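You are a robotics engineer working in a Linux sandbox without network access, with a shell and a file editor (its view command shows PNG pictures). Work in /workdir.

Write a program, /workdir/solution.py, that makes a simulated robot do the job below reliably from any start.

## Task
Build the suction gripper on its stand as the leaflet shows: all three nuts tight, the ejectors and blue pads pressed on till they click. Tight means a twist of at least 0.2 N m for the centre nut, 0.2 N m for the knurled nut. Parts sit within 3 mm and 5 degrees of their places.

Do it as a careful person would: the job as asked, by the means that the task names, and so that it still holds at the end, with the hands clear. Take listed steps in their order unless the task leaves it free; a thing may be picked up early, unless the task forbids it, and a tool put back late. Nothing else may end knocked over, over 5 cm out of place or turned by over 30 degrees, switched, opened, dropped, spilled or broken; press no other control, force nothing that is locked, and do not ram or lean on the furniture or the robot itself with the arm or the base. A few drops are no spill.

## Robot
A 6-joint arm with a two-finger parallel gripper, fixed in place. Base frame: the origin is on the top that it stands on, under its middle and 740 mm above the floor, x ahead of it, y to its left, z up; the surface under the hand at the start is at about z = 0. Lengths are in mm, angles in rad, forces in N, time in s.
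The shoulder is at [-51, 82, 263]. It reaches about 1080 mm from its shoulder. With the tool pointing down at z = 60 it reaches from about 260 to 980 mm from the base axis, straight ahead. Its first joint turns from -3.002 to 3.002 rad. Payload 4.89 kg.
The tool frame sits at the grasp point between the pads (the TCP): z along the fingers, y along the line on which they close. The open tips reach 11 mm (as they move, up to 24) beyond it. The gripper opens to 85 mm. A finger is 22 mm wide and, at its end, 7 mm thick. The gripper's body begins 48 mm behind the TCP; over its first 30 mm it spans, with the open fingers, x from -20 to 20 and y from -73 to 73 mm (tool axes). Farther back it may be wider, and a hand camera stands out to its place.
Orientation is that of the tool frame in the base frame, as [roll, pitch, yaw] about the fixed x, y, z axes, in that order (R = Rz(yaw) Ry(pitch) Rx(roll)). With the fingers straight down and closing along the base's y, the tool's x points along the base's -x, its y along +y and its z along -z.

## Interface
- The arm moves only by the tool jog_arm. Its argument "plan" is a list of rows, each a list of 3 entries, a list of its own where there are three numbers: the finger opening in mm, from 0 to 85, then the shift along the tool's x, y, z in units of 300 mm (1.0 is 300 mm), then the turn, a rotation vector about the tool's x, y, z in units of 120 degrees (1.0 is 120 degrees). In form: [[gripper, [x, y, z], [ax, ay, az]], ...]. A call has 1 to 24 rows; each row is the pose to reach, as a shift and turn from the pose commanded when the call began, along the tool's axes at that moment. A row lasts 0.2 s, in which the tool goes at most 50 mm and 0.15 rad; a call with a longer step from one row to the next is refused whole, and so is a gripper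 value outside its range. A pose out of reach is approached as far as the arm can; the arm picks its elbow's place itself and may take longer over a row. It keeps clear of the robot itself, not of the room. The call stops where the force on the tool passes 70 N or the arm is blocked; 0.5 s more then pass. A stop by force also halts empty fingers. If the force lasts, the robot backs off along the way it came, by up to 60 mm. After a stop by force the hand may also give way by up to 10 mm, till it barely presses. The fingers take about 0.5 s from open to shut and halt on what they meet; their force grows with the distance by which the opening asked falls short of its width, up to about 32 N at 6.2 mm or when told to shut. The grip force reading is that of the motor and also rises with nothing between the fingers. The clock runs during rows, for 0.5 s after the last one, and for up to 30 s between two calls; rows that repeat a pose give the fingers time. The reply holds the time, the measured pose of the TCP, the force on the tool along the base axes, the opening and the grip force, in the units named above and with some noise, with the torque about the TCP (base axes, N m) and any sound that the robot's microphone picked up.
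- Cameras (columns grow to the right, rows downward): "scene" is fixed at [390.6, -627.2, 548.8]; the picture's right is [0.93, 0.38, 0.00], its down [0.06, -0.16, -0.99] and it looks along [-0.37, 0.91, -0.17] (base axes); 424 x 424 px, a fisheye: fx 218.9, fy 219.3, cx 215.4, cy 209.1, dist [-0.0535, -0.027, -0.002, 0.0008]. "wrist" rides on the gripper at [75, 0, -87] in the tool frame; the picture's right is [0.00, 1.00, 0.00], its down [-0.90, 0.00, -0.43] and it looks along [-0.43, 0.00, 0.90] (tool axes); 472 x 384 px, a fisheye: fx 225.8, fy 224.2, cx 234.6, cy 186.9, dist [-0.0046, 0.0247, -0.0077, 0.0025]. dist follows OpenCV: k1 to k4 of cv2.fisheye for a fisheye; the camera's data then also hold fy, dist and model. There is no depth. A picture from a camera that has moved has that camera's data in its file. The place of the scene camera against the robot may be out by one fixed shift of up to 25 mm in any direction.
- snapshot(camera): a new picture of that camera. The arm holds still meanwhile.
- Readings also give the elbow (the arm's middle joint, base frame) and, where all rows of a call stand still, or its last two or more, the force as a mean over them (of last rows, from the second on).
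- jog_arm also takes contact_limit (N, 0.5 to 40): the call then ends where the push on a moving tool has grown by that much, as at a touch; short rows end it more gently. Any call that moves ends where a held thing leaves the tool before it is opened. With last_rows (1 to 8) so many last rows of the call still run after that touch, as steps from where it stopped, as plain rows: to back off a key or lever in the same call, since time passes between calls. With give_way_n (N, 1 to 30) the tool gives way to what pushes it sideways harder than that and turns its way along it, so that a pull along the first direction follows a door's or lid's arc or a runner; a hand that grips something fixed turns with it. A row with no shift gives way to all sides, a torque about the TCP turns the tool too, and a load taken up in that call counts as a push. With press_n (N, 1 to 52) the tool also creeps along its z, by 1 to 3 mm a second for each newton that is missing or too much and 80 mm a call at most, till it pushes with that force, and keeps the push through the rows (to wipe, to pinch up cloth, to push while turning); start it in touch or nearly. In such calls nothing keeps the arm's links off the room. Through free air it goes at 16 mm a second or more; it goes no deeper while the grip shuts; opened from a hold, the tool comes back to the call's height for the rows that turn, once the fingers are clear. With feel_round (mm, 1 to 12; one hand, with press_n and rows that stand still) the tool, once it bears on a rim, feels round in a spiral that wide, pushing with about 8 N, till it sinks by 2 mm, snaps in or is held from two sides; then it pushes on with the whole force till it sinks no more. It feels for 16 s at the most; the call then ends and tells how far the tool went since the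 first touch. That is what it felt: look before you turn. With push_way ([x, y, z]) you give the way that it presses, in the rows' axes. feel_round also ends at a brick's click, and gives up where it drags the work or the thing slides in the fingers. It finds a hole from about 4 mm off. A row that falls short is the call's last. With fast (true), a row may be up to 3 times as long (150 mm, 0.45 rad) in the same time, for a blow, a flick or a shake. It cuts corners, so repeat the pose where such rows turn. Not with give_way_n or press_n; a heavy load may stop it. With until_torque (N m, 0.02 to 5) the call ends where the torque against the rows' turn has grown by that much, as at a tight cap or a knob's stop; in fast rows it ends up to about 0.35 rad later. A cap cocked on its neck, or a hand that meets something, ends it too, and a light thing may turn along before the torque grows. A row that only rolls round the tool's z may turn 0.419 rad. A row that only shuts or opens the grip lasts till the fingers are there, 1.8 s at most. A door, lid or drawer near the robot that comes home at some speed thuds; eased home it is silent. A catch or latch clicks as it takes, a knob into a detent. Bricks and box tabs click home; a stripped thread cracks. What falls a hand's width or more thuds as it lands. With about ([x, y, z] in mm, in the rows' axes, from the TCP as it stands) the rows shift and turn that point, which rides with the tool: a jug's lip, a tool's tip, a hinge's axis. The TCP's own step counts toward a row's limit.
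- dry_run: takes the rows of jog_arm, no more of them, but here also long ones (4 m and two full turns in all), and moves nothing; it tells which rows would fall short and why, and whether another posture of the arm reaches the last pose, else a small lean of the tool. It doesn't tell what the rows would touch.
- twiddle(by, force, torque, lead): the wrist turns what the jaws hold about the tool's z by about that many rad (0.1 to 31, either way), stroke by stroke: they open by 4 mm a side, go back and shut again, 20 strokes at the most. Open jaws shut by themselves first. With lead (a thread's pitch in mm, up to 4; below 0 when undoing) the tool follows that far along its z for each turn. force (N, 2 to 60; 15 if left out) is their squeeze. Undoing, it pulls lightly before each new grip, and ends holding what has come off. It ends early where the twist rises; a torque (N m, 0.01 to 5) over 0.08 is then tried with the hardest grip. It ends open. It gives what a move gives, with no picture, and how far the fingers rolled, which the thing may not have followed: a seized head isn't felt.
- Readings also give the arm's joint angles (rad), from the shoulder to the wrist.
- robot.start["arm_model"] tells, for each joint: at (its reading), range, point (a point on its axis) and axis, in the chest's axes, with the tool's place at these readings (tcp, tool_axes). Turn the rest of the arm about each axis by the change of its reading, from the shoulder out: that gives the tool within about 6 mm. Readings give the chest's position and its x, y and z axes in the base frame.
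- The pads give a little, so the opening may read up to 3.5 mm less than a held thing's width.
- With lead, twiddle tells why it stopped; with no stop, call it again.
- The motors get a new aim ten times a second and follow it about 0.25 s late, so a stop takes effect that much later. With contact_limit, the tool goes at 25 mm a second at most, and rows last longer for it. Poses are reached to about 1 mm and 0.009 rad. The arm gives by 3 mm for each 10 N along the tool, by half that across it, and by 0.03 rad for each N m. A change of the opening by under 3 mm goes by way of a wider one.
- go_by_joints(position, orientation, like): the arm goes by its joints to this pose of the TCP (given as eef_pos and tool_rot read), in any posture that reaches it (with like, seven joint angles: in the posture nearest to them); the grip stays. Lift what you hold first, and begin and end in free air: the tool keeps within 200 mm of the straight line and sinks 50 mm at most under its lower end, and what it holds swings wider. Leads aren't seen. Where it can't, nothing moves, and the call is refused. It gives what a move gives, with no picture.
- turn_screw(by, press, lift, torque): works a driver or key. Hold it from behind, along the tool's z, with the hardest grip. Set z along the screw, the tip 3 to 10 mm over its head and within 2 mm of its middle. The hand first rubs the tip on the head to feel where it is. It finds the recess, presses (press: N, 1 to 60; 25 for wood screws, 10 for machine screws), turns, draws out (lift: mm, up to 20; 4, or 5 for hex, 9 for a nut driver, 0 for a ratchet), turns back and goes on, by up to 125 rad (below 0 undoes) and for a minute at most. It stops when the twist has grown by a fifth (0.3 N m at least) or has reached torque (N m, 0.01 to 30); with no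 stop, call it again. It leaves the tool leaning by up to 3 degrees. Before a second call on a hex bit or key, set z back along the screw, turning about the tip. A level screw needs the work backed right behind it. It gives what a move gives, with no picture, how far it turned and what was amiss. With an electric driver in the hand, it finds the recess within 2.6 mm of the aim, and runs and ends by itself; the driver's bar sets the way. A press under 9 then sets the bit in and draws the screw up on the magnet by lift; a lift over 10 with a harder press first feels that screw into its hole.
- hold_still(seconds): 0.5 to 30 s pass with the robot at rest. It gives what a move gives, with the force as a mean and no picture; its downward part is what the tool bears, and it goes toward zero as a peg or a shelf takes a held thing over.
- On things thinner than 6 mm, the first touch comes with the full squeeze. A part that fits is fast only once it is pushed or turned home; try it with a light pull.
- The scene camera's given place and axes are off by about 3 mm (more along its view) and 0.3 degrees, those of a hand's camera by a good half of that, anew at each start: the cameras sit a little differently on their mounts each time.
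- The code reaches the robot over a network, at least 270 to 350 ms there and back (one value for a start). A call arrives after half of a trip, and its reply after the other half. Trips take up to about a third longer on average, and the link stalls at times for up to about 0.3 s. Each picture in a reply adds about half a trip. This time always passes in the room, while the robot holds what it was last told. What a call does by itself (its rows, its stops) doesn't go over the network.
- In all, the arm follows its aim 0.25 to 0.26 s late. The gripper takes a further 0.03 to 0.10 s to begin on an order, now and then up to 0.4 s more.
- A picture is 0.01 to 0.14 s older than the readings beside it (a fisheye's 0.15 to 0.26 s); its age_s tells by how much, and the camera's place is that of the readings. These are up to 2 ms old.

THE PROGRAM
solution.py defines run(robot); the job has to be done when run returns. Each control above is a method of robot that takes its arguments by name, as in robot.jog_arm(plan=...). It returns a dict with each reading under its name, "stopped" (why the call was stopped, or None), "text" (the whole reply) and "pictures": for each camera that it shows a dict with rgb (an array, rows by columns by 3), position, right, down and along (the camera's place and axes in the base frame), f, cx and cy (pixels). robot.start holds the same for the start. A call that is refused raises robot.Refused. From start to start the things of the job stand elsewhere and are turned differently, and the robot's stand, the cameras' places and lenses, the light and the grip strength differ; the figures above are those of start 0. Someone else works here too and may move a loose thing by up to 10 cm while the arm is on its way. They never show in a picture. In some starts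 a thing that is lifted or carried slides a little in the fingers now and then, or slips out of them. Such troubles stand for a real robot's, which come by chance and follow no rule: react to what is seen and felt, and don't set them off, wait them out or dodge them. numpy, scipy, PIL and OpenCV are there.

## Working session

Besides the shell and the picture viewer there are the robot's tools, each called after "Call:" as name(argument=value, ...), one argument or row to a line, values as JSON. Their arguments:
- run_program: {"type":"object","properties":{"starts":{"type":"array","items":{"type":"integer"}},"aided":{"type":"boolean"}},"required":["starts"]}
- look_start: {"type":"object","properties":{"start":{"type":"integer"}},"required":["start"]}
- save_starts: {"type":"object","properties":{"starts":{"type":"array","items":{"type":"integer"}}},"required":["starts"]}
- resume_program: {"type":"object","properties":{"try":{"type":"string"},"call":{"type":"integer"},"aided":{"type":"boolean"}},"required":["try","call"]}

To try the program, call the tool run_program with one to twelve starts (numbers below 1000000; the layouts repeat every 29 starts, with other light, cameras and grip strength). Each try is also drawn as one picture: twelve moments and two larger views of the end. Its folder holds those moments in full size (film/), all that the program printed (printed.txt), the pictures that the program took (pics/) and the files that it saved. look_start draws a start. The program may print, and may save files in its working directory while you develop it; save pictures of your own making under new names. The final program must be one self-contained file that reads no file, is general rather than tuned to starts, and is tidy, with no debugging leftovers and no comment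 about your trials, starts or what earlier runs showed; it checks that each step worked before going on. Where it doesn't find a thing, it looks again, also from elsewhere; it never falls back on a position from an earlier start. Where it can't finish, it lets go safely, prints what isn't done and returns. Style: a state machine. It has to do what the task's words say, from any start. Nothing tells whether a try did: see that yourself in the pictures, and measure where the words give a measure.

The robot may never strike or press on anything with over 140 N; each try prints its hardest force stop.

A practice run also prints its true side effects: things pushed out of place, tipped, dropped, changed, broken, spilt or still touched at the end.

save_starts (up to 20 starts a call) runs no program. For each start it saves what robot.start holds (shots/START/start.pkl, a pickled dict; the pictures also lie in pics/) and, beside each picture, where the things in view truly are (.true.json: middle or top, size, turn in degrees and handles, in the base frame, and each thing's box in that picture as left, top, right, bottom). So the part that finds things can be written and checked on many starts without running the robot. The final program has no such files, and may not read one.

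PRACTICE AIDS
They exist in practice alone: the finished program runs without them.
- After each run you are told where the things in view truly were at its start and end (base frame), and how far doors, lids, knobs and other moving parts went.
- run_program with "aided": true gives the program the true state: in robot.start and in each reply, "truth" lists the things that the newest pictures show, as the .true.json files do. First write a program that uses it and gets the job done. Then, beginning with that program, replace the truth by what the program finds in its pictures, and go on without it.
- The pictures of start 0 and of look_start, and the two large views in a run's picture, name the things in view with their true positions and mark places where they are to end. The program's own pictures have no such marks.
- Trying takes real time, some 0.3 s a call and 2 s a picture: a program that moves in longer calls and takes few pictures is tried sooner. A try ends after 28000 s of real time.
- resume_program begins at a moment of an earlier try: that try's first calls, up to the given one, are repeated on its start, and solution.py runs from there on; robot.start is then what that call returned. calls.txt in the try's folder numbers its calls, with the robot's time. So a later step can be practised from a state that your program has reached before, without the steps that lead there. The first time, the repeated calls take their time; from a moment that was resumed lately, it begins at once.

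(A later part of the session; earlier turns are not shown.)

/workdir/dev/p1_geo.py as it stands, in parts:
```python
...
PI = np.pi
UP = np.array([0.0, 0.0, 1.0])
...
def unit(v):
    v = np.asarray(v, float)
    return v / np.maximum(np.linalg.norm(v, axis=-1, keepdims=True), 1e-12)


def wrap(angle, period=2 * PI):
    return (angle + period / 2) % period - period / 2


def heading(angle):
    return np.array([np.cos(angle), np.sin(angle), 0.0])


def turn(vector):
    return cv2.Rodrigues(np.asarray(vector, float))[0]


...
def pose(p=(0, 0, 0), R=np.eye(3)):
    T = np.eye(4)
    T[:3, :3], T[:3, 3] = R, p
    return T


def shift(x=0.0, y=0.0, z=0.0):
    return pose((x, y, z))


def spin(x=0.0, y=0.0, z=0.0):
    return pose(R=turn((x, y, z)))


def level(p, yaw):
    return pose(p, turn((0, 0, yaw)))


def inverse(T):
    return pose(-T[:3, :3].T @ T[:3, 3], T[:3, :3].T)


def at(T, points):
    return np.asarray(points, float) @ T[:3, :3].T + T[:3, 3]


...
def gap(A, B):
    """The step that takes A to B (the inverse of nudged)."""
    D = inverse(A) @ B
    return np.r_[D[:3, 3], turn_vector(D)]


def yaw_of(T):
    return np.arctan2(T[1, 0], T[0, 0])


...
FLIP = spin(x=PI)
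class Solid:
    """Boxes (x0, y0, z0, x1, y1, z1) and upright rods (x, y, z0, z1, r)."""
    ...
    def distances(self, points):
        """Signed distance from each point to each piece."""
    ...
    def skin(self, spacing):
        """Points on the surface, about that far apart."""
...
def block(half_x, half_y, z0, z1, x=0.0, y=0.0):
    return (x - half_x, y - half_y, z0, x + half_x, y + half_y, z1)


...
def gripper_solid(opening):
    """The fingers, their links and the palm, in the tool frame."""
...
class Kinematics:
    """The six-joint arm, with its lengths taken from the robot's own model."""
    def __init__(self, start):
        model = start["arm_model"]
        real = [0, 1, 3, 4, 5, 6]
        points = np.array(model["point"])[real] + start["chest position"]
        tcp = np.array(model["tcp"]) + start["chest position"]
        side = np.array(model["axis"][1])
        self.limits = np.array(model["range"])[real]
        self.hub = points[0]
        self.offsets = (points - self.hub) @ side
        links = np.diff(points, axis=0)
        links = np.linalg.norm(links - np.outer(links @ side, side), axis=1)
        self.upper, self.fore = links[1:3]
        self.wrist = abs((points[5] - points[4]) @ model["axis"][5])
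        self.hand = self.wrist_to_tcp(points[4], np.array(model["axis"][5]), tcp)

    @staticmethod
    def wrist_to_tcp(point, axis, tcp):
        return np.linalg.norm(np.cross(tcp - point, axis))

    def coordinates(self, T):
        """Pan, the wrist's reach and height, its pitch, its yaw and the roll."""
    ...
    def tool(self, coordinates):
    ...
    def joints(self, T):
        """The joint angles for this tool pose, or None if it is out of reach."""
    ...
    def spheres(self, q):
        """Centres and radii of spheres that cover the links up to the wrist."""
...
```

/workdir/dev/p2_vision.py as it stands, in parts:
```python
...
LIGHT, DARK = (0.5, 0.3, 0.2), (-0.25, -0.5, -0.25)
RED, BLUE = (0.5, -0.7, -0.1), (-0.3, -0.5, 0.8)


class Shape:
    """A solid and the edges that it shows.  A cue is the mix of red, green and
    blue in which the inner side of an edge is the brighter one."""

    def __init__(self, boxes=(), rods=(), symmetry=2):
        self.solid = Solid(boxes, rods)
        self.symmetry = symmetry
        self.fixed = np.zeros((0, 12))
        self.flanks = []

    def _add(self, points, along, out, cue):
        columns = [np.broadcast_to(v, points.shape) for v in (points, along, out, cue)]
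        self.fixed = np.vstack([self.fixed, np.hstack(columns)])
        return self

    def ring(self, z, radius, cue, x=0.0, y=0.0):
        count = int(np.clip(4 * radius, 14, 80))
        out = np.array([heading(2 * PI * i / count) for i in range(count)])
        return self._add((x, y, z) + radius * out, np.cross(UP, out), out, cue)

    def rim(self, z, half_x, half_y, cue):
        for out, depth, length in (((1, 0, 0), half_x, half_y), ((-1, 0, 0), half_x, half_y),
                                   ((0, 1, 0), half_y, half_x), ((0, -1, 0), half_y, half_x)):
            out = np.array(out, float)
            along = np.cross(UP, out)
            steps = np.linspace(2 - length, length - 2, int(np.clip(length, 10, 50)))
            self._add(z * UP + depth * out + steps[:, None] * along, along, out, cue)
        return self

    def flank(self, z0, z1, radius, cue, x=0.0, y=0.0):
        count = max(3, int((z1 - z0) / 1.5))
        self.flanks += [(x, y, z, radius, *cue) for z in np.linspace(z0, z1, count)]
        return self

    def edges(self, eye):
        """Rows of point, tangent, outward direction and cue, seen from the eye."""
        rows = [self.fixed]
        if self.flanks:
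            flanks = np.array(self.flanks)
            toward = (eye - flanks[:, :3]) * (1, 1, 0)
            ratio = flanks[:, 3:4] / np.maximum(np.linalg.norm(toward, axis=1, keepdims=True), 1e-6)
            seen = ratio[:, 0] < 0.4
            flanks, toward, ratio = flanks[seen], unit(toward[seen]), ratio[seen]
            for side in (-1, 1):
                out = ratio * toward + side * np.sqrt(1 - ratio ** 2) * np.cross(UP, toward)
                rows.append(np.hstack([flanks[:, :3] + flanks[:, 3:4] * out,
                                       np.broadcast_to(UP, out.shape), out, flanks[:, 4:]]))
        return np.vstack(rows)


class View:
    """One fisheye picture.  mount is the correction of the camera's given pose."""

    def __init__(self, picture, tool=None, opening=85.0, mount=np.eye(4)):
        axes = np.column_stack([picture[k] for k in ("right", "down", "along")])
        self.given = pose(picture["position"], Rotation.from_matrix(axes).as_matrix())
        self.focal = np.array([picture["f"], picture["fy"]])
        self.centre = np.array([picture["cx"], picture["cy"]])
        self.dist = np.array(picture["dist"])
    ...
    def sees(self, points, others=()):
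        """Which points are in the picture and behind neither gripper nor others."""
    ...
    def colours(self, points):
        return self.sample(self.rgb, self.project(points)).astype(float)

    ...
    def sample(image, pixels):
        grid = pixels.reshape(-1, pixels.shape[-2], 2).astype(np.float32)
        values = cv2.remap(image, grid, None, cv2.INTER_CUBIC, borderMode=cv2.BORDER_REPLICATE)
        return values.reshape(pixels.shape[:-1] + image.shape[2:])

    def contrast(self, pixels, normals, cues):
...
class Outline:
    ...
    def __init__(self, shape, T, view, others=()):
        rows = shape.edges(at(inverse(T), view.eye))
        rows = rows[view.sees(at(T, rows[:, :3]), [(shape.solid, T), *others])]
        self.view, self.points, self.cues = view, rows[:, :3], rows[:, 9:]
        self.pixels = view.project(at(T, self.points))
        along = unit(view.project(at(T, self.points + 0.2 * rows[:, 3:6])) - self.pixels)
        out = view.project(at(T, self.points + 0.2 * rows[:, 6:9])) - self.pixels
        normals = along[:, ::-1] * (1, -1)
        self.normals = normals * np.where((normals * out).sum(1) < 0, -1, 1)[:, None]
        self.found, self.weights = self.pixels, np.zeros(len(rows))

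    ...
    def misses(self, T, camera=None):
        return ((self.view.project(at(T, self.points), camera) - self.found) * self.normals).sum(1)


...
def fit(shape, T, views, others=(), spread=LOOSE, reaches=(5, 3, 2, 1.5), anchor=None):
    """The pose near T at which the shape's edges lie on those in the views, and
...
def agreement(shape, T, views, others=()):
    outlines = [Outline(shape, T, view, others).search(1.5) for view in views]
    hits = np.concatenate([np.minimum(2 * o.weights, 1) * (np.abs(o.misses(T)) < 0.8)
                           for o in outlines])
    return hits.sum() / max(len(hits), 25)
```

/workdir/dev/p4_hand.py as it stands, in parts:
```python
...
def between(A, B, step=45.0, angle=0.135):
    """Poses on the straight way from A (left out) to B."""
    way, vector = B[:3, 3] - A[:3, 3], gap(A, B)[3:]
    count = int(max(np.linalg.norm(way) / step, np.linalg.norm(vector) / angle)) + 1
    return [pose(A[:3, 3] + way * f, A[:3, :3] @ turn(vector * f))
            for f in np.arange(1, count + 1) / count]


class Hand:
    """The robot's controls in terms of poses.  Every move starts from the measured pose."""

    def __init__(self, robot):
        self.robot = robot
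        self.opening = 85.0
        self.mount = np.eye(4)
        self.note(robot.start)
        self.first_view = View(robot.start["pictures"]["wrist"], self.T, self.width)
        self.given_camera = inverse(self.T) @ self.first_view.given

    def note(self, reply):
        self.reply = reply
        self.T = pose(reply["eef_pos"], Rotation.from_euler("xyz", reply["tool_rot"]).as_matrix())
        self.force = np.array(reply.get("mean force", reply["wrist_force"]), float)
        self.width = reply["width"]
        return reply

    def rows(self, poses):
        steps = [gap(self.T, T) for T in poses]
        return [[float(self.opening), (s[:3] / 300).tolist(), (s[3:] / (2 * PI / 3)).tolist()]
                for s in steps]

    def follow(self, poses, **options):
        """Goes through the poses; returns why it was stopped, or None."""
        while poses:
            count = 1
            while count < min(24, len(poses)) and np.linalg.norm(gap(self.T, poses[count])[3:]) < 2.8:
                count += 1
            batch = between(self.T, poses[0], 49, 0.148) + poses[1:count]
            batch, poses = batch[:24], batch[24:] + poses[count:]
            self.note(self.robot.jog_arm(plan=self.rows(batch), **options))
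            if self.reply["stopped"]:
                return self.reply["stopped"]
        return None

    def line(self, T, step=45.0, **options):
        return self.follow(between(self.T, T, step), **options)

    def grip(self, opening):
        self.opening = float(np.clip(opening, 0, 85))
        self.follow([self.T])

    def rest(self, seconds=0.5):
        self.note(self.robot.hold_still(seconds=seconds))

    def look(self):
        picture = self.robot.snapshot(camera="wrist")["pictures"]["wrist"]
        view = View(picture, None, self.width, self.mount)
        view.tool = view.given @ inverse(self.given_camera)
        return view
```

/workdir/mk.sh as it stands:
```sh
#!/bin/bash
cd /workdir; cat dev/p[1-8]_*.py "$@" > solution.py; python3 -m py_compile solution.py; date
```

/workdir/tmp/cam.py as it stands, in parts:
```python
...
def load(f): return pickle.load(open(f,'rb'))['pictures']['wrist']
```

```bash
cd /workdir; cat > dev/e3.py <<'E'
def run(robot):
    np.set_printoptions(precision=2,suppress=True,linewidth=170)
    H=Hand(robot); K=Kinematics(robot.start)
    S={'aim':H.T}
    def go(P,n,**o):
        steps=[gap(S['aim'],T) for T in P]
        r=H.note(robot.jog_arm(plan=[[85.,(s[:3]/300).tolist(),(s[3:]/(2*PI/3)).tolist()] for s in steps],**o))
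        S['aim']=P[-1]; rep(n)
    def rep(n): print(n.ljust(10),H.T[:3,3]-S['aim'][:3,3],(K.joints(H.T)-K.joints(S['aim']))*1000)
    def ln(T,n,step=45,**o): go(between(S['aim'],T,step),n,**o)
    ln(level([280,500,330],PI*1.2)@FLIP,'a')
    G=level([280,500,220],PI*1.2)@FLIP
    ln(G,'down')
    for i in range(2): H.rest(2); rep('rest')
    go([G]*5,'still')
    for rpt in range(2):
        for d in [(0,0,30),(0,0,-30),(10,0,0),(-10,0,0),(0,10,0),(0,-10,0)]:
            G=G@shift(*d); ln(G,str(d).replace(' ',''),step=45 if rpt==0 else 3)
    for i in range(8): G=G@shift(0.3,0,0); ln(G,'x+.3')
    for i in range(8): G=G@shift(0,0.3,0); ln(G,'y+.3')
    for i in range(6): G=G@shift(0,0,5); ln(G,'z+5',step=1)
    for i in range(3):
        go([G@pose([0,0,0],turn(np.array([1,1,1])*a*(-1)**k)) for k,a in enumerate([.02,.015,.01,.007,.005,.003,.002,0])],'dither')
    for i in range(3): G=G@spin(z=0.5); ln(G,'rz')
E
./mk.sh dev/e3.py
```

```text
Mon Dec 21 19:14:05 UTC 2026
```

Call:
run_program(
  starts=[1],
)

```text
start 1: the program ran to its end; ended at 70 s after 45 calls; force stops 0; side effects: none; picture: runs/008_start1/film.png
truly, at the start (base frame, mm): flange adapter middle [277.0, 330.0, 10.0], turned 95.0 degrees; cross beam middle [401.0, 516.0, 25.0], turned 91.0 degrees; pad plate middle [352.0, 113.0, 23.0], turned 168.0 degrees; pad plate middle [188.0, 323.0, 29.0], turned 10.0 degrees; centre nut middle [92.0, 196.0, 8.0], turned 55.0 degrees; knurled nut middle [349.0, 306.0, 8.0], turned 102.0 degrees; knurled nut middle [469.0, 349.0, 8.0], turned 150.0 degrees; vacuum ejector middle [359.0, 883.0, 18.0], turned -133.0 degrees; vacuum ejector middle [513.0, 501.0, 18.0], turned 84.0 degrees; suction pad middle [458.0, 735.0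, 11.0], turned -12.0 degrees; suction pad middle [389.0, 795.0, 11.0], turned 136.0 degrees; suction pad middle [483.0, 798.0, 11.0], turned -127.0 degrees; suction pad middle [479.0, 635.0, 11.0], turned 47.0 degrees; suction pad middle [307.0, 646.0, 11.0], turned -15.0 degrees; suction pad middle [358.0, 701.0, 11.0], turned -63.0 degrees; suction pad middle [172.0, 659.0, 11.0], turned 75.0 degrees
truly, at the end (base frame, mm): flange adapter middle [277.0, 330.0, 10.0], turned 95.0 degrees; cross beam middle [401.0, 516.0, 25.0], turned 91.0 degrees; pad plate middle [352.0, 113.0, 23.0], turned 168.0 degrees; pad plate middle [188.0, 323.0, 29.0], turned 10.0 degrees; centre nut middle [92.0, 196.0, 8.0], turned 55.0 degrees; knurled nut middle [349.0, 306.0, 8.0], turned 102.0 degrees; knurled nut middle [469.0, 349.0, 8.0], turned 150.0 degrees; vacuum ejector middle [359.0, 883.0, 18.0], turned -133.0 degrees; vacuum ejector middle [513.0, 501.0, 18.0], turned 84.0 degrees; suction pad middle [458.0, 735.0, 11.0], turned -12.0 degrees; suction pad middle [389.0, 795.0, 11.0], turned 136.0 degrees; suction pad middle [483.0, 798.0, 11.0], turned -127.0 degrees; suction pad middle [479.0, 635.0, 11.0], turned 47.0 degrees; suction pad middle [307.0, 646.0, 11.0], turned -15.0 degrees; suction pad middle [358.0, 701.0, 11.0], turned -63.0 degrees; suction pad middle [172.0, 659.0, 11.0], turned 75.0 degrees
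0,0)  [-0.2  0.1 -1.4] [-0.29  1.57  2.34  4.36 -1.53  1.44]
(0,10,0)   [-0.52 -0.09 -1.1 ] [1.2  0.38 3.37 5.48 1.16 2.93]
(0,-10,0)  [-1.1  0.5  0.2] [ 0.9  -1.69  2.49  3.73 -2.89  2.62]
(0,0,30)   [ 0.8 -0.3  0.3] [-1.99 -1.26  1.54  2.64 -0.98 -0.26]
(0,0,-30)  [-0.6  0.   0.2] [ 0.45 -1.79  2.45  3.03 -0.97  2.17]
(10,0,0)   [-0.91 -0.42 -0.3 ] [ 0.44 -2.2   4.47  4.64 -0.96  2.17]
(-10,0,0)  [ 0.9 -0.2  0. ] [-2.02 -0.61  1.52  3.27 -0.98 -0.29]
(0,10,0)   [ 0.38  0.21 -0.3 ] [-0.75  0.14  1.45  3.97 -0.93  0.97]
(0,-10,0)  [ 0.6  0.1 -0.1] [-1.22 -0.14  1.21  3.43 -0.98  0.5 ]
x+.3       [0.84 0.38 0.8 ] [-1.26 -0.61 -0.92  0.84 -0.98  0.46]
x+.3       [-0.11  0.55  0.8 ] [ 0.37 -1.09 -0.28  0.99 -0.97  2.09]
x+.3       [0.23 0.73 0.8 ] [ 0.06 -0.45 -1.13  0.79 -0.97  1.79]
x+.3       [0.37 0.91 0.8 ] [ 0.05  0.02 -1.74  0.65 -0.97  1.78]
x+.3       [-0.19  0.38  0.6 ] [ 0.28 -1.22  0.49  1.63 -0.97  2.  ]
x+.3       [0.16 0.46 0.5 ] [-0.15 -0.64  0.03  1.76 -0.97  1.58]
x+.3       [0.4  0.63 0.5 ] [-0.3  -0.08 -0.69  1.59 -0.97  1.42]
x+.3       [-0.36 -0.19  0.7 ] [-0.13 -2.64  2.02  1.75 -0.97  1.6 ]
y+.3       [-0.18 -0.43  0.6 ] [-0.68 -2.83  2.58  2.11 -0.97  1.05]
y+.3       [0.09 0.33 0.3 ] [-0.21 -0.68  0.7   2.38 -0.97  1.52]
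y+.3       [0.37 0.08 0.4 ] [-0.9  -1.06  0.89  2.19 -0.97  0.82]
y+.3       [ 0.55 -0.16  0.4 ] [-1.45 -1.39  1.31  2.29 -0.97  0.28]
y+.3       [-0.38 -0.4   0.6 ] [-0.34 -2.94  2.72  2.15 -0.96  1.38]
y+.3       [-0.1  -0.65  0.6 ] [-1.04 -3.18  3.04  2.23 -0.96  0.69]
y+.3       [0.08 0.11 0.4 ] [-0.43 -1.26  1.14  2.26 -0.96  1.3 ]
y+.3       [ 0.25 -0.13  0.5 ] [-0.97 -1.72  1.45  2.09 -0.96  0.76]
z+5        [ 0.25 -0.13  0.4 ] [-0.97 -1.58  1.58  2.37 -0.96  0.76]
z+5        [ 0.15 -0.03  0.2 ] [-0.7  -1.18  1.69  2.87 -0.96  1.02]
z+5        [ 0.05 -0.03  0.8 ] [-0.55 -2.13  1.09  1.33 -0.96  1.17]
z+5        [-0.45  0.47  0.4 ] [ 0.77 -1.    0.84  2.21 -0.96  2.5 ]
z+5        [ 0.75  0.57 -0.4 ] [-0.91  1.4   0.12  3.89 -0.96  0.82]
z+5        [-0.15  0.47  0.9 ] [ 0.32 -1.52 -0.04  0.81 -0.96  2.05]
dither     [-0.15 -0.43 -0.1 ] [-0.72 -1.68  3.41  4.09 -0.97 -0.99]
dither     [-0.25  0.17  0.1 ] [ 0.39 -0.12 -0.12 -0.12 -0.39  0.11]
dither     [-0.45 -0.03 -0.2 ] [ 1.07 -0.59  2.04  3.25  0.96  2.8 ]
rz         [-0.25  0.17  0.5 ] [ 1.02 -1.14  0.55  1.25  1.   -0.25]
rz         [-0.35  0.17  0.  ] [ 1.8   0.65 -1.21 -1.54  2.36  5.71]
rz         [-0.35  0.27  0.3 ] [ 1.56  0.62 -2.46 -3.83  1.6   6.48]
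```

```bash
cd /workdir; cat runs/008_start1/printed.txt
```

```text
a          [-0.3 -0.7  1.7] [-0.19 -2.84 -1.31 -4.26  0.39 -0.46]
down       [ 1.7 -1.2  1. ] [-4.63 -2.6   0.49 -1.68 -1.53 -2.9 ]
rest       [ 1.6 -1.2  1.2] [-4.23 -3.6   1.77  0.53 -0.98 -2.5 ]
rest       [ 1.6 -1.2  1.2] [-4.23 -3.6   1.77  0.53 -0.98 -2.5 ]
still      [ 1.6 -1.2  1.2] [-4.23 -3.6   1.77  0.53 -0.98 -2.5 ]
(0,0,30)   [ 0.1 -1.1 -0.7] [-2.13 -1.25  4.12  3.31 -1.53 -0.4 ]
(0,0,-30)  [ 0.5 -0.1 -0.4] [-1.05 -0.85  3.64  7.08 -0.42  0.67]
(10,0,0)   [ 0.19  0.18 -1.  ] [-0.53  0.9   2.62  5.89 -0.96  1.2 ]
(-10,0,0)  [-0.2  0.1 -1.4] [-0.29  1.57  2.34  4.36 -1.53  1.44]
(0,10,0)   [-0.52 -0.09 -1.1 ] [1.2  0.38 3.37 5.48 1.16 2.93]
(0,-10,0)  [-1.1  0.5  0.2] [ 0.9  -1.69  2.49  3.73 -2.89  2.62]
(0,0,30)   [ 0.8 -0.3  0.3] [-1.99 -1.26  1.54  2.64 -0.98 -0.26]
(0,0,-30)  [-0.6  0.   0.2] [ 0.45 -1.79  2.45  3.03 -0.97  2.17]
(10,0,0)   [-0.91 -0.42 -0.3 ] [ 0.44 -2.2   4.47  4.64 -0.96  2.17]
(-10,0,0)  [ 0.9 -0.2  0. ] [-2.02 -0.61  1.52  3.27 -0.98 -0.29]
(0,10,0)   [ 0.38  0.21 -0.3 ] [-0.75  0.14  1.45  3.97 -0.93  0.97]
(0,-10,0)  [ 0.6  0.1 -0.1] [-1.22 -0.14  1.21  3.43 -0.98  0.5 ]
x+.3       [0.84 0.38 0.8 ] [-1.26 -0.61 -0.92  0.84 -0.98  0.46]
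x+.3       [-0.11  0.55  0.8 ] [ 0.37 -1.09 -0.28  0.99 -0.97  2.09]
x+.3       [0.23 0.73 0.8 ] [ 0.06 -0.45 -1.13  0.79 -0.97  1.79]
x+.3       [0.37 0.91 0.8 ] [ 0.05  0.02 -1.74  0.65 -0.97  1.78]
x+.3       [-0.19  0.38  0.6 ] [ 0.28 -1.22  0.49  1.63 -0.97  2.  ]
x+.3       [0.16 0.46 0.5 ] [-0.15 -0.64  0.03  1.76 -0.97  1.58]
x+.3       [0.4  0.63 0.5 ] [-0.3  -0.08 -0.69  1.59 -0.97  1.42]
x+.3       [-0.36 -0.19  0.7 ] [-0.13 -2.64  2.02  1.75 -0.97  1.6 ]
y+.3       [-0.18 -0.43  0.6 ] [-0.68 -2.83  2.58  2.11 -0.97  1.05]
y+.3       [0.09 0.33 0.3 ] [-0.21 -0.68  0.7   2.38 -0.97  1.52]
y+.3       [0.37 0.08 0.4 ] [-0.9  -1.06  0.89  2.19 -0.97  0.82]
y+.3       [ 0.55 -0.16  0.4 ] [-1.45 -1.39  1.31  2.29 -0.97  0.28]
y+.3       [-0.38 -0.4   0.6 ] [-0.34 -2.94  2.72  2.15 -0.96  1.38]
y+.3       [-0.1  -0.65  0.6 ] [-1.04 -3.18  3.04  2.23 -0.96  0.69]
y+.3       [0.08 0.11 0.4 ] [-0.43 -1.26  1.14  2.26 -0.96  1.3 ]
y+.3       [ 0.25 -0.13  0.5 ] [-0.97 -1.72  1.45  2.09 -0.96  0.76]
z+5        [ 0.25 -0.13  0.4 ] [-0.97 -1.58  1.58  2.37 -0.96  0.76]
z+5        [ 0.15 -0.03  0.2 ] [-0.7  -1.18  1.69  2.87 -0.96  1.02]
z+5        [ 0.05 -0.03  0.8 ] [-0.55 -2.13  1.09  1.33 -0.96  1.17]
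z+5        [-0.45  0.47  0.4 ] [ 0.77 -1.    0.84  2.21 -0.96  2.5 ]
z+5        [ 0.75  0.57 -0.4 ] [-0.91  1.4   0.12  3.89 -0.96  0.82]
z+5        [-0.15  0.47  0.9 ] [ 0.32 -1.52 -0.04  0.81 -0.96  2.05]
dither     [-0.15 -0.43 -0.1 ] [-0.72 -1.68  3.41  4.09 -0.97 -0.99]
dither     [-0.25  0.17  0.1 ] [ 0.39 -0.12 -0.12 -0.12 -0.39  0.11]
dither     [-0.45 -0.03 -0.2 ] [ 1.07 -0.59  2.04  3.25  0.96  2.8 ]
rz         [-0.25  0.17  0.5 ] [ 1.02 -1.14  0.55  1.25  1.   -0.25]
rz         [-0.35  0.17  0.  ] [ 1.8   0.65 -1.21 -1.54  2.36  5.71]
rz         [-0.35  0.27  0.3 ] [ 1.56  0.62 -2.46 -3.83  1.6   6.48]
```

```bash
cd /workdir; python3 - <<'E'
import re
s=open('dev/p1_geo.py').read()
s=s.replace('''        self.hand = self.wrist_to_tcp(points[4], np.array(model["axis"][5]), tcp)

    @staticmethod
    def wrist_to_tcp(point, axis, tcp):
        return np.linalg.norm(np.cross(tcp - point, axis))
''','''        self.hand = np.linalg.norm(np.cross(tcp - points[4], model["axis"][5]))
''')
open('dev/p1_geo.py','w').write(s)
s=open('dev/p2_vision.py').read()
a=s.index('class Shape:'); b=s.index('class View:')
s=s[:a]+'''class Shape:
    """A solid and the edges that it shows.  A cue is the mix of red, green and
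    blue in which the inner side of an edge is the brighter one."""

    def __init__(self, boxes=(), rods=()):
        self.solid = Solid(boxes, rods)
        self.tops = np.zeros((0, 13))
        self.flanks = []

    def _add(self, points, along, out, cue, wall):
        columns = [np.broadcast_to(v, points.shape) for v in (points, along, out, cue)]
        self.tops = np.vstack([self.tops, np.column_stack(columns + [np.full(len(points), wall)])])
        return self

    def ring(self, z, radius, cue, x=0.0, y=0.0, wall=0.0):
        """A circle, with a wall of that height under it."""
        count = int(np.clip(4 * radius, 14, 80))
        out = np.array([heading(2 * PI * i / count) for i in range(count)])
        return self._add((x, y, z) + radius * out, np.cross(UP, out), out, cue, wall)

    def rim(self, z, half_x, half_y, cue, wall=0.0):
        """A rectangle, with a wall of that height under it."""
        for out, depth, length in (((1, 0, 0), half_x, half_y), ((-1, 0, 0), half_x, half_y),
                                   ((0, 1, 0), half_y, half_x), ((0, -1, 0), half_y, half_x)):
            out = np.array(out, float)
            along = np.cross(UP, out)
            steps = np.linspace(2 - length, length - 2, int(np.clip(length, 10, 50)))
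            self._add(z * UP + depth * out + steps[:, None] * along, along, out, cue, wall)
        return self

    def flank(self, z0, z1, radius, cue, x=0.0, y=0.0):
        """The two sides of an upright rod."""
        count = max(3, int((z1 - z0) / 1.5))
        self.flanks += [(x, y, z, radius, *cue) for z in np.linspace(z0, z1, count)]
        return self

    def edges(self, eye, pixel):
        """Rows of point, tangent, outward direction, cue and whether the edge has
        to show.  A wall that faces the eye has a foot, and a crease that may not
        show; the two are left out where they blur into one."""
        rows, wall = self.tops.copy(), self.tops[:, 12]
        rows[:, 12] = 1
        sight = eye - rows[:, :3]
        facing = (sight * rows[:, 6:9]).sum(1)
        width = wall * facing / np.hypot(facing, sight[:, 2]) / np.linalg.norm(sight, axis=1) / pixel
        feet, creases = rows[width > 2.8], rows[width > 2.8]
        feet[:, 2] -= wall[width > 2.8]
        creases[:, 9:] = 0
        rows = [rows[width < 0.5], feet, creases]
        if self.flanks:
            flanks = np.array(self.flanks)
            toward = (eye - flanks[:, :3]) * (1, 1, 0)
            ratio = flanks[:, 3:4] / np.maximum(np.linalg.norm(toward, axis=1, keepdims=True), 1e-6)
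            seen = ratio[:, 0] < 0.4
            flanks, toward, ratio = flanks[seen], unit(toward[seen]), ratio[seen]
            for side in (-1, 1):
                out = ratio * toward + side * np.sqrt(1 - ratio ** 2) * np.cross(UP, toward)
                rows.append(np.column_stack([flanks[:, :3] + flanks[:, 3:4] * out, 0 * out + UP,
                                             out, flanks[:, 4:], np.ones(len(out))]))
        return np.vstack(rows)


'''+s[b:]
s=s.replace("rows = shape.edges(at(inverse(T), view.eye))","rows = shape.edges(at(inverse(T), view.eye), 1 / view.focal[0])")
s=s.replace("self.view, self.points, self.cues = view, rows[:, :3], rows[:, 9:]","self.view, self.points, self.cues, self.due = view, rows[:, :3], rows[:, 9:12], rows[:, 12] > 0")
s=s.replace("hits = np.concatenate([np.minimum(2 * o.weights, 1) * (np.abs(o.misses(T)) < 0.8)\n","hits = np.concatenate([(np.minimum(2 * o.weights, 1) * (np.abs(o.misses(T)) < 0.8))[o.due]\n")
s=s.replace("RED, BLUE = (0.5, -0.7, -0.1), (-0.3, -0.5, 0.8)","RED, GREEN, BLUE = (0.5, -0.7, -0.1), (-1.0, 1.0, 0.0), (-0.3, -0.5, 0.8)")
open('dev/p2_vision.py','w').write(s)

s=open('dev/p4_hand.py').read()
a=s.index('class Hand:')
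s=s[:a]+'''class Hand:
    """The robot's controls in terms of poses.  T is the measured pose of the tool
    and aim the commanded one; sure tells whether aim is known exactly."""

    def __init__(self, robot):
        self.robot = robot
        self.opening = 85.0
        self.mount = np.eye(4)
        self.note(robot.start, lost=True)
        self.first_view = View(robot.start["pictures"]["wrist"], self.T, self.width)
        self.given_camera = inverse(self.T) @ self.first_view.given

    def note(self, reply, lost=False):
        self.reply = reply
        self.T = pose(reply["eef_pos"], Rotation.from_euler("xyz", reply["tool_rot"]).as_matrix())
        self.force = np.array(reply.get("mean force", reply["wrist_force"]), float)
        self.width = reply["width"]
        if lost:
            self.aim, self.sure = self.T, False
        return reply

    def rows(self, poses):
        steps = [gap(self.aim, T) for T in poses]
        return [[float(self.opening), (s[:3] / 300).tolist(), (s[3:] / (2 * PI / 3)).tolist()]
                for s in steps]

    def follow(self, poses, **options):
        """Goes through the poses; returns why it was stopped, or None."""
        while poses:
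            count = 1
            while count < min(24, len(poses)) and np.linalg.norm(gap(self.aim, poses[count])[3:]) < 2.7:
                count += 1
            batch, poses = poses[:count], poses[count:]
            reply = self.robot.jog_arm(plan=self.rows(batch), **options)
            self.aim = batch[-1]
            self.note(reply, lost=bool(reply["stopped"]) or "out of reach" in reply["text"])
            if self.aim is not batch[-1]:
                return reply["stopped"] or "out of reach"
        return None

    def line(self, T, step=45.0, **options):
        return self.follow(between(self.aim, T, step), **options)

    def resync(self):
        """Makes the commanded pose known again; the tool has to be in free air."""
        if not self.sure:
            angles = Rotation.from_matrix(self.aim[:3, :3]).as_euler("xyz")
            try:
                self.note(self.robot.go_by_joints(position=self.aim[:3, 3].tolist(), orientation=angles.tolist(),
                                                  like=self.reply["joint angles"]))
                self.sure = True
            except self.robot.Refused:
                pass

    def grip(self, opening):
        self.opening = float(np.clip(opening, 0, 85))
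        self.follow([self.aim])

    def rest(self, seconds=0.5):
        self.note(self.robot.hold_still(seconds=seconds))

    def look(self):
        picture = self.robot.snapshot(camera="wrist")["pictures"]["wrist"]
        view = View(picture, None, self.width, self.mount)
        view.tool = view.given @ inverse(self.given_camera)
        return view
'''
open('dev/p4_hand.py','w').write(s)
E
cat > dev/p3_world.py <<'E'


# --------------------------------------------------------- obstacles and ways

class Thing:
    def __init__(self, name, shape, T):
        self.name, self.shape, self.T = name, shape, T

    def room(self, centres, radii):
        """The least distance between this thing and those spheres."""
        local = at(inverse(self.T), centres)
        near = np.linalg.norm(local, axis=1) < self.shape.solid.radius + radii + 40
        if not near.any():
            return 40.0
        return min(40.0, (self.shape.solid.distances(local[near]).min(1) - radii[near]).min())


WRIST_SPHERES = np.array([(0, 0, -95, 39), (0, 0, -130, 40), (0, 0, -170, 42), (0, 0, -210, 44),
                          (0, 0, -260, 46), (80, 0, -100, 26), (48, 0, -120, 24)], float)


class Planner:
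    """Finds ways on which the arm, the gripper and its load touch nothing."""

    def __init__(self, kinematics):
        self.arm = kinematics

    def body(self, T, points):
        """Spheres that cover the robot at this pose, or None if it is out of reach."""
        q = self.arm.joints(T)
        if q is None:
            return None
        centres, radii = self.arm.spheres(q)
        return (np.vstack([centres, at(T, WRIST_SPHERES[:, :3]), at(T, points)]),
                np.r_[radii, WRIST_SPHERES[:, 3], np.zeros(len(points))])

    def rooms(self, T, points, things):
        body = self.body(T, points)
        return None if body is None else np.array([thing.room(*body) for thing in things])

    def _leg(self, a, b):
        count = 1
        while True:
            poses = [self.arm.tool(a + f * (b - a)) for f in np.linspace(0, 1, count + 1)]
            steps = np.array([gap(A, B) for A, B in zip(poses, poses[1:])])
            need = max(np.linalg.norm(steps[:, :3], axis=1).max() / 45,
                       np.linalg.norm(steps[:, 3:], axis=1).max() / 0.14)
            if need <= 1:
                return poses[1:]
            count = int(count * need) + 1

    def way(self, A, B, points, things, margin=15.0):
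        """Poses that lead from A to B, or None."""
        a, b = self.arm.coordinates(A), self.arm.coordinates(B)
        end = self.rooms(B, points, things)
        if end is None or a is None:
            return None
        begin = self.rooms(A, points, things)
        least = np.minimum(margin, np.minimum(end, end if begin is None else begin) - 2)

        def raised(c, height, reach):
            via = c.copy()
            via[1], via[2] = np.clip(c[1], reach, 860 - 0.3 * max(height, c[2])), max(height, c[2])
            return via

        routes = [[]]
        for reach, height in itertools.product((0, 330, 430), (100, 160, 220, 300)):
            up_a, up_b = raised(a, height, reach), raised(b, height, reach)
            routes += [[up_a, up_b], [up_a, np.r_[up_a[:3], up_b[3:]], up_b],
                       [up_a, np.r_[up_b[:3], up_a[3:]], up_b]]
        middle = np.r_[self.home[:3], 0, PI / 2]
        for height in (160, 220, 300):
            up_a, up_b = raised(a, height, 330), raised(b, height, 330)
            middle[2] = height
            routes.append([up_a, np.r_[middle, a[5]], np.r_[middle, b[5]], up_b])
        for route in routes:
            stops = [a] + route + [b]
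            poses = [T for c, d in zip(stops, stops[1:]) if np.abs(c - d).max() > 1e-6
                     for T in self._leg(c, d)][:-1]
            rooms = (self.rooms(T, points, things) for T in poses)
            if all(r is not None and (r >= least).all() for r in rooms):
                return poses + [B]
        return None


# ------------------------------------------------------------------ the bench

MAT_LENGTH, MAT_DEPTH = 1280.0, 700.0
MAT = Shape([block(MAT_LENGTH / 2, MAT_DEPTH / 2, -40, 0)]).rim(0, MAT_LENGTH / 2, MAT_DEPTH / 2, GREEN)


def is_green(colours):
    red, green, blue = np.moveaxis(colours, -1, 0)
    return (green > 1.12 * red + 3) & (green > 0.98 * blue) & (green > 45)


def find_mat(views):
    """The pose of the green mat: x along it, y toward its back, where the robot stands."""
    cell, count = 10.0, 300
    steps = (np.arange(count) - (count - 1) / 2) * cell
    points = np.stack([*np.meshgrid(steps, steps), np.zeros((count, count))], -1).reshape(-1, 3)
    green, seen = np.zeros((2, len(points)), bool)
    for view in views:
        near = np.flatnonzero(np.linalg.norm(points - view.eye, axis=1) < 2.6 * view.eye[2])
        near = near[view.sees(points[near])]
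        seen[near] = True
        green[near] |= is_green(view.colours(points[near, None])[:, 0])
    votes = np.where(green, 1.0, -0.4 * seen).reshape(count, count).astype(np.float32)
    best = (-np.inf,)
    for degrees in np.arange(0, 180, 1.5):
        matrix = cv2.getRotationMatrix2D(((count - 1) / 2,) * 2, degrees, 1)
        sums = cv2.boxFilter(cv2.warpAffine(votes, matrix, (count, count)), -1,
                             (int(MAT_LENGTH / cell), int(MAT_DEPTH / cell)), normalize=False)
        _, score, _, (column, row) = cv2.minMaxLoc(sums)
        best = max(best, (score, np.radians(degrees), steps[column] - cell / 2, steps[row] - cell / 2))
    score, yaw, x, y = best
    T = level((0, 0, 0), yaw) @ shift(x, y)
    if at(inverse(T), (0, 0, 0))[1] < 0:
        T = T @ spin(z=PI)
    return fit(MAT, T, views, spread=(30, 30, 0.1, 1e-4, 1e-4, 0.03), reaches=(8, 5, 3))[0], score
E
cat > tmp/t.py <<'E'
exec(open('/workdir/tmp/lib.py').read())
import time
for s in [0,1,2,32]+list(range(4,29)):
    d=pickle.load(open(f'shots/{s}/start.pkl','rb'))
    T=pose(d['eef_pos'],Rotation.from_euler('xyz',d['tool_rot']).as_matrix())
    t=time.time(); M,sc=find_mat([View(d['pictures']['wrist'],T),View(d['pictures']['scene'])])
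    print(s,M[:2,3],round(np.degrees(yaw_of(M)),1),at(inverse(M),(0,0,0))[:2],int(sc),round(time.time()-t,1),end=' | ')
E
python3 tmp/t.py
```

```text
0 [432.69 326.13] 45.3 [-536.17   78.1 ] 4280 0.6 | 1 [175.32 494.02] 90.1 [-493.79  175.99] 4119 0.5 | 2 [178.94 560.29] 90.4 [-559.09  182.65] 4635 0.5 | Traceback (most recent call last):
  File "/workdir/tmp/t.py", line 6, in <module>
    t=time.time(); M,sc=find_mat([View(d['pictures']['wrist'],T),View(d['pictures']['scene'])])
                        ~~~~~~~~^^^^^^^^^^^^^^^^^^^^^^^^^^^^^^^^^^^^^^^^^^^^^^^^^^^^^^^^^^^^^^^
  File "<string>", line 572, in find_mat
  File "<string>", line 373, in colours
  File "<string>", line 378, in sample
cv2.error: OpenCV(4.12.0) /io/opencv/modules/imgproc/src/imgwarp.cpp:1713: error: (-215:Assertion failed) dst.cols < SHRT_MAX && dst.rows < SHRT_MAX && src.cols < SHRT_MAX && src.rows < SHRT_MAX in function 'remap'
```

```bash
cd /workdir; python3 - <<'E'
s=open('dev/p2_vision.py').read()
s=s.replace('''        grid = pixels.reshape(-1, pixels.shape[-2], 2).astype(np.float32)
        values = cv2.remap(image, grid, None, cv2.INTER_CUBIC, borderMode=cv2.BORDER_REPLICATE)
        return values.reshape(pixels.shape[:-1] + image.shape[2:])
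''','''        count = pixels.size // 2
        grid = np.resize(pixels.astype(np.float32), (count // 256 + 1, 256, 2))
        values = cv2.remap(image, grid, None, cv2.INTER_CUBIC, borderMode=cv2.BORDER_REPLICATE)
        return values.reshape(-1, 3)[:count].reshape(*pixels.shape[:-1], 3)
''')
open('dev/p2_vision.py','w').write(s)
s=open('dev/p3_world.py').read()
s=s.replace("view.colours(points[near, None])[:, 0]","view.colours(points[near])")
open('dev/p3_world.py','w').write(s)
E
cat > dev/e4.py <<'E'
import pickle
def run(robot):
    np.set_printoptions(precision=2,suppress=True,linewidth=170)
    H=Hand(robot); K=Kinematics(robot.start); P=Planner(K)
    log=[]; truth={}
    def look(tag):
        r=robot.snapshot(camera='wrist'); pic=r['pictures']['wrist']
        v=View(pic,None,H.width); v.tool=v.given@inverse(H.given_camera)
        log.append((tag,pic,v.tool,H.width))
        for t in r.get('truth',[]): truth[(t['name'],tuple(t['centre']))]=t
        return v
    views=[H.first_view]; log.append(('first',robot.start['pictures']['wrist'],H.T,85))
    c=K.coordinates(H.aim); roll=c[5]
    for r in sorted([wrap(roll+2.1),wrap(roll-2.1)],key=lambda r:abs(r-roll)):
        c2=c.copy(); c2[5]=np.clip(r,-2.9,2.9); H.follow(P._leg(c,c2)); c=c2; views.append(look('spin'))
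    M,sc=find_mat(views); print('mat',M[:3,3],np.degrees(yaw_of(M)),at(inverse(M),(0,0,0)),sc)
    things=[Thing('table',Shape([block(640,350,-40,70)]),M),Thing('panel',Shape([(-660,345,0,660,420,700)]),M),
            Thing('mount',Shape([(-220,-150,0,150,150,110)]),np.eye(4)),
            Thing('leaflet',Shape([(-330,40,0,400,350,60),(-330,90,0,400,350,170),(-330,140,0,400,350,270)]),M),
            Thing('stand',Shape([block(80,80,0,110,0,-100)]),M)]
    P.home=K.coordinates(pose(at(M,(0,-150,250)),FLIP[:3,:3]))
    pts=gripper_solid(85).skin(25); cam=H.given_camera[:3,3]
    def view(target,dist,az,tag,beta=0.3):
        ray=np.array([-np.sin(beta),0,np.cos(beta)]); C=[]
        for yaw in az+np.arange(-6,6)*PI/6:
            for lean in (0,0.2,-0.2,0.4,-0.4,0.6,-0.6):
              for side in (0,0.3,-0.3):
                T=level((0,0,0),yaw)@FLIP@spin(y=lean)@spin(x=side); T[:3,3]=target-T[:3,:3]@(cam+dist*ray)
                e=unit(at(T,cam)-target); want=unit(heading(az)*np.sin(beta)+UP*np.cos(beta))
                C.append((np.linalg.norm(e-want)*3+0.5*abs(lean)+0.7*abs(side)+0.05*abs(wrap(yaw-az)),len(C),T))
        for cost,_,T in sorted(C):
            r=P.rooms(T,pts,things)
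            if r is None or r.min()<15: continue
            w=P.way(H.aim,T,pts,things)
            if w is None: print('noway',tag); continue
            s=H.follow(w); 
            if s: print('STOP',tag,s)
            print(tag,round(cost,2),len(w),end='; '); return look(tag)
        print('NOVIEW',tag)
    a=yaw_of(M)
    for x in (-420,-200,20,240,440): view(at(M,(x,-40,0)),330,a-PI/2,'back')
    for x in (440,240,20,-200,-420): view(at(M,(x,-240,0)),330,a+PI/2,'front')
    pickle.dump(dict(log=log,truth=list(truth.values()),M=M,start={k:v for k,v in robot.start.items()}),open('survey.pkl','wb'))
    print(len(truth))
E
./mk.sh dev/e4.py
```

```text
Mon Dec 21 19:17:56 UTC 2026
```

Call:
run_program(
  starts=[13,28],
  aided=true,
)

```text
start 13: the program ran to its end; ended at 68 s after 31 calls; force stops 0; side effects: none; picture: runs/009_start13/film.png
truly, at the start (base frame, mm): flange adapter middle [428.0, -84.0, 10.0], turned 131.0 degrees; cross beam middle [561.0, 128.0, 31.0], turned 131.0 degrees; pad plate middle [351.0, -252.0, 21.0], turned 116.0 degrees; pad plate middle [326.0, 136.0, 28.0], turned -58.0 degrees; centre nut middle [328.0, -154.0, 7.0], turned -80.0 degrees; knurled nut middle [175.0, 54.0, 7.0], turned 40.0 degrees; knurled nut middle [544.0, -32.0, 7.0], turned 149.0 degrees; vacuum ejector middle [678.0, 598.0, 18.0], turned -66.0 degrees; vacuum ejector middle [912.0, 323.0, 18.0], turned 55.0 degrees; suction pad middle [448.0, 277.0, 10.0], turned 70.0 degrees; suction pad middle [862.0, 301.0, 10.0], turned 177.0 degrees; suction pad middle [735.0, 178.0, 14.0], turned 142.0 degrees; suction pad middle [564.0, 357.0, 10.0], turned 72.0 degrees; suction pad middle [659.0, 325.0, 10.0], turned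 -76.0 degrees; suction pad middle [665.0, 511.0, 10.0], turned 90.0 degrees; leaflet middle [337.0, 452.0, 132.0], turned 36.0 degrees
truly, at the end (base frame, mm): flange adapter middle [428.0, -84.0, 10.0], turned 131.0 degrees; cross beam middle [561.0, 128.0, 31.0], turned 131.0 degrees; pad plate middle [351.0, -252.0, 21.0], turned 116.0 degrees; pad plate middle [326.0, 136.0, 28.0], turned -58.0 degrees; centre nut middle [328.0, -154.0, 7.0], turned -80.0 degrees; knurled nut middle [175.0, 54.0, 7.0], turned 40.0 degrees; knurled nut middle [544.0, -32.0, 7.0], turned 149.0 degrees; vacuum ejector middle [678.0, 598.0, 18.0], turned -66.0 degrees; vacuum ejector middle [912.0, 323.0, 18.0], turned 55.0 degrees; suction pad middle [448.0, 277.0, 10.0], turned 70.0 degrees; suction pad middle [862.0, 301.0, 10.0], turned 177.0 degrees; suction pad middle [735.0, 178.0, 14.0], turned 142.0 degrees; suction pad middle [564.0, 357.0, 10.0], turned 72.0 degrees; suction pad middle [659.0, 325.0, 10.0], turned -76.0 degrees
mat [482.29 300.67   0.09] 44.40245856484802 [-554.94  122.64   -0.09] 4323.12060546875
back 0.46 22; back 0.46 6; back 0.0 23; back 0.0 6; back 0.94 5; front 1.41 39; front 0.46 37; front 0.0 24; front 0.0 6; front 0.0 6; 18

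start 28: the program ran to its end; ended at 123 s after 25 calls; force stops 0; side effects: none; picture: runs/009_start28/film.png
truly, at the start (base frame, mm): flange adapter middle [581.0, 130.0, 10.0], turned 88.0 degrees; cross beam middle [634.0, 74.0, 33.0], turned 45.0 degrees; pad plate middle [468.0, -49.0, 21.0], turned -139.0 degrees; pad plate middle [318.0, -249.0, 21.0], turned 173.0 degrees; centre nut middle [443.0, -156.0, 7.0], turned -116.0 degrees; knurled nut middle [382.0, 89.0, 7.0], turned -164.0 degrees; knurled nut middle [448.0, 41.0, 7.0], turned -71.0 degrees; vacuum ejector middle [699.0, 61.0, 18.0], turned -178.0 degrees; vacuum ejector middle [646.0, 199.0, 18.0], turned 175.0 degrees; suction pad middle [630.0, 286.0, 10.0], turned -143.0 degrees; suction pad middle [511.0, 324.0, 10.0], turned 33.0 degrees; suction pad middle [682.0, 256.0, 10.0], turned -144.0 degrees; suction pad middle [714.0, 415.0, 18.0], turned -49.0 degrees; suction pad middle [634.0, 308.0, 10.0], turned 1.0 degrees; suction pad middle [706.0, 361.0, 18.0], turned -76.0 degrees; suction pad middle [829.0, 331.0, 10.0], turned -71.0 degrees
truly, at the end (base frame, mm): flange adapter middle [581.0, 130.0, 10.0], turned 88.0 degrees; cross beam middle [634.0, 74.0, 33.0], turned 45.0 degrees; pad plate middle [468.0, -49.0, 21.0], turned -139.0 degrees; pad plate middle [318.0, -249.0, 21.0], turned 173.0 degrees; centre nut middle [443.0, -156.0, 7.0], turned -116.0 degrees; knurled nut middle [382.0, 89.0, 7.0], turned -164.0 degrees; knurled nut middle [448.0, 41.0, 7.0], turned -71.0 degrees; vacuum ejector middle [699.0, 61.0, 18.0], turned -178.0 degrees
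mat [445.22 271.55  -0.02] 45.016744611785484 [-506.8   122.95    0.01] 3565.720703125
noway back
noway back
noway back
noway back
noway back
noway back
noway back
noway back
noway back
noway back
noway back
noway back
noway back
noway back
noway back
noway back
noway back
noway back
noway back
noway back
noway back
noway back
noway back
noway back
noway back
noway back
noway back
noway back
noway back
noway back
noway back
noway back
back 1.6 43; back 0.46 20; noway back
noway back
noway back
noway back
noway back
noway back
noway back
noway back
noway back
back 0.74 12; back 0.7 34; NOVIEW back
NOVIEW front
front 2.25 20; front 0.46 20; front 0.46 6; noway front
noway front
noway front
noway front
noway front
noway front
noway front
noway front
noway front
noway front
noway front
noway front
noway front
noway front
noway front
noway front
noway front
noway front
noway front
noway front
noway front
noway front
front 1.22 15; 18
```

```bash
cd /workdir; cat >> tmp/lib.py <<'E'
def survey(run):
    d=pickle.load(open(f'/workdir/runs/{run}/survey.pkl','rb'))
    d['views']=[View(pic,tool,w) for tag,pic,tool,w in d['log']]; return d
E
cat > tmp/t.py <<'E'
exec(open('/workdir/tmp/lib.py').read())
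d=survey('009_start13')
grid([v.rgb[:300,:,::-1] for v in d['views'][1:]],4)
d=survey('009_start28'); M=d['M']; K=Kinematics(d['start']); P=Planner(K)
things=[Thing('table',Shape([block(640,350,-40,70)]),M),Thing('panel',Shape([(-660,345,0,660,420,700)]),M),
            Thing('mount',Shape([(-220,-150,0,150,150,110)]),np.eye(4)),
            Thing('leaflet',Shape([(-330,40,0,400,350,60),(-330,90,0,400,350,170),(-330,140,0,400,350,270)]),M),
            Thing('stand',Shape([block(80,80,0,110,0,-100)]),M)]
for v in d['views']: print(v.tool[:3,3],K.joints(v.tool),P.rooms(v.tool,gripper_solid(85).skin(25),things))
E
python3 tmp/t.py
```

```text
[365.9 390.  380.5] [ 0.63 -0.02  1.76  1.74  1.57  0.63] [40. 40. 40. 40. 40.]
[363.94 390.23 380.54] [ 0.63 -0.02  1.76  1.74  1.57  2.73] [40. 40. 40. 40. 40.]
[365.2  392.06 380.74] [ 0.64 -0.02  1.76  1.75  1.57 -1.46] [40. 40. 40. 40. 40.]
[279.82 -79.05 201.25] [-0.74 -0.31  2.44  1.78  1.75  2.69] [40.   40.   40.   15.48 40.  ]
[409.47  22.72 199.97] [-0.47  0.08  2.13  1.63  1.39  0.26] [40.   40.   40.   16.98 40.  ]
[486.06 164.53 209.29] [-0.21  0.    2.3   2.25  1.08  2.07] [40.   40.   40.   15.95 40.  ]
[626.37 432.91 228.06] [ 0.53  0.59  1.39  2.03  1.77 -1.83] [40.   40.   40.   19.15 40.  ]
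[641.77 308.62 177.2 ] [0.41 0.52 1.93 2.94 1.93 0.58] [40.   40.   40.   16.14 40.  ]
[550.38 196.44 199.89] [ 0.37  0.29  2.15  2.71  2.11 -2.06] [40.   40.   40.   28.83 40.  ]
[394.14  42.09 200.24] [ 0.02 -0.17  2.72  3.    1.98 -2.44] [40.  40.  40.  26.5 40. ]
[ 367.66 -145.56  219.15] [-0.57 -0.14  2.34  2.11  1.96 -1.33] [40.  40.  40.  15.4 40. ]
```

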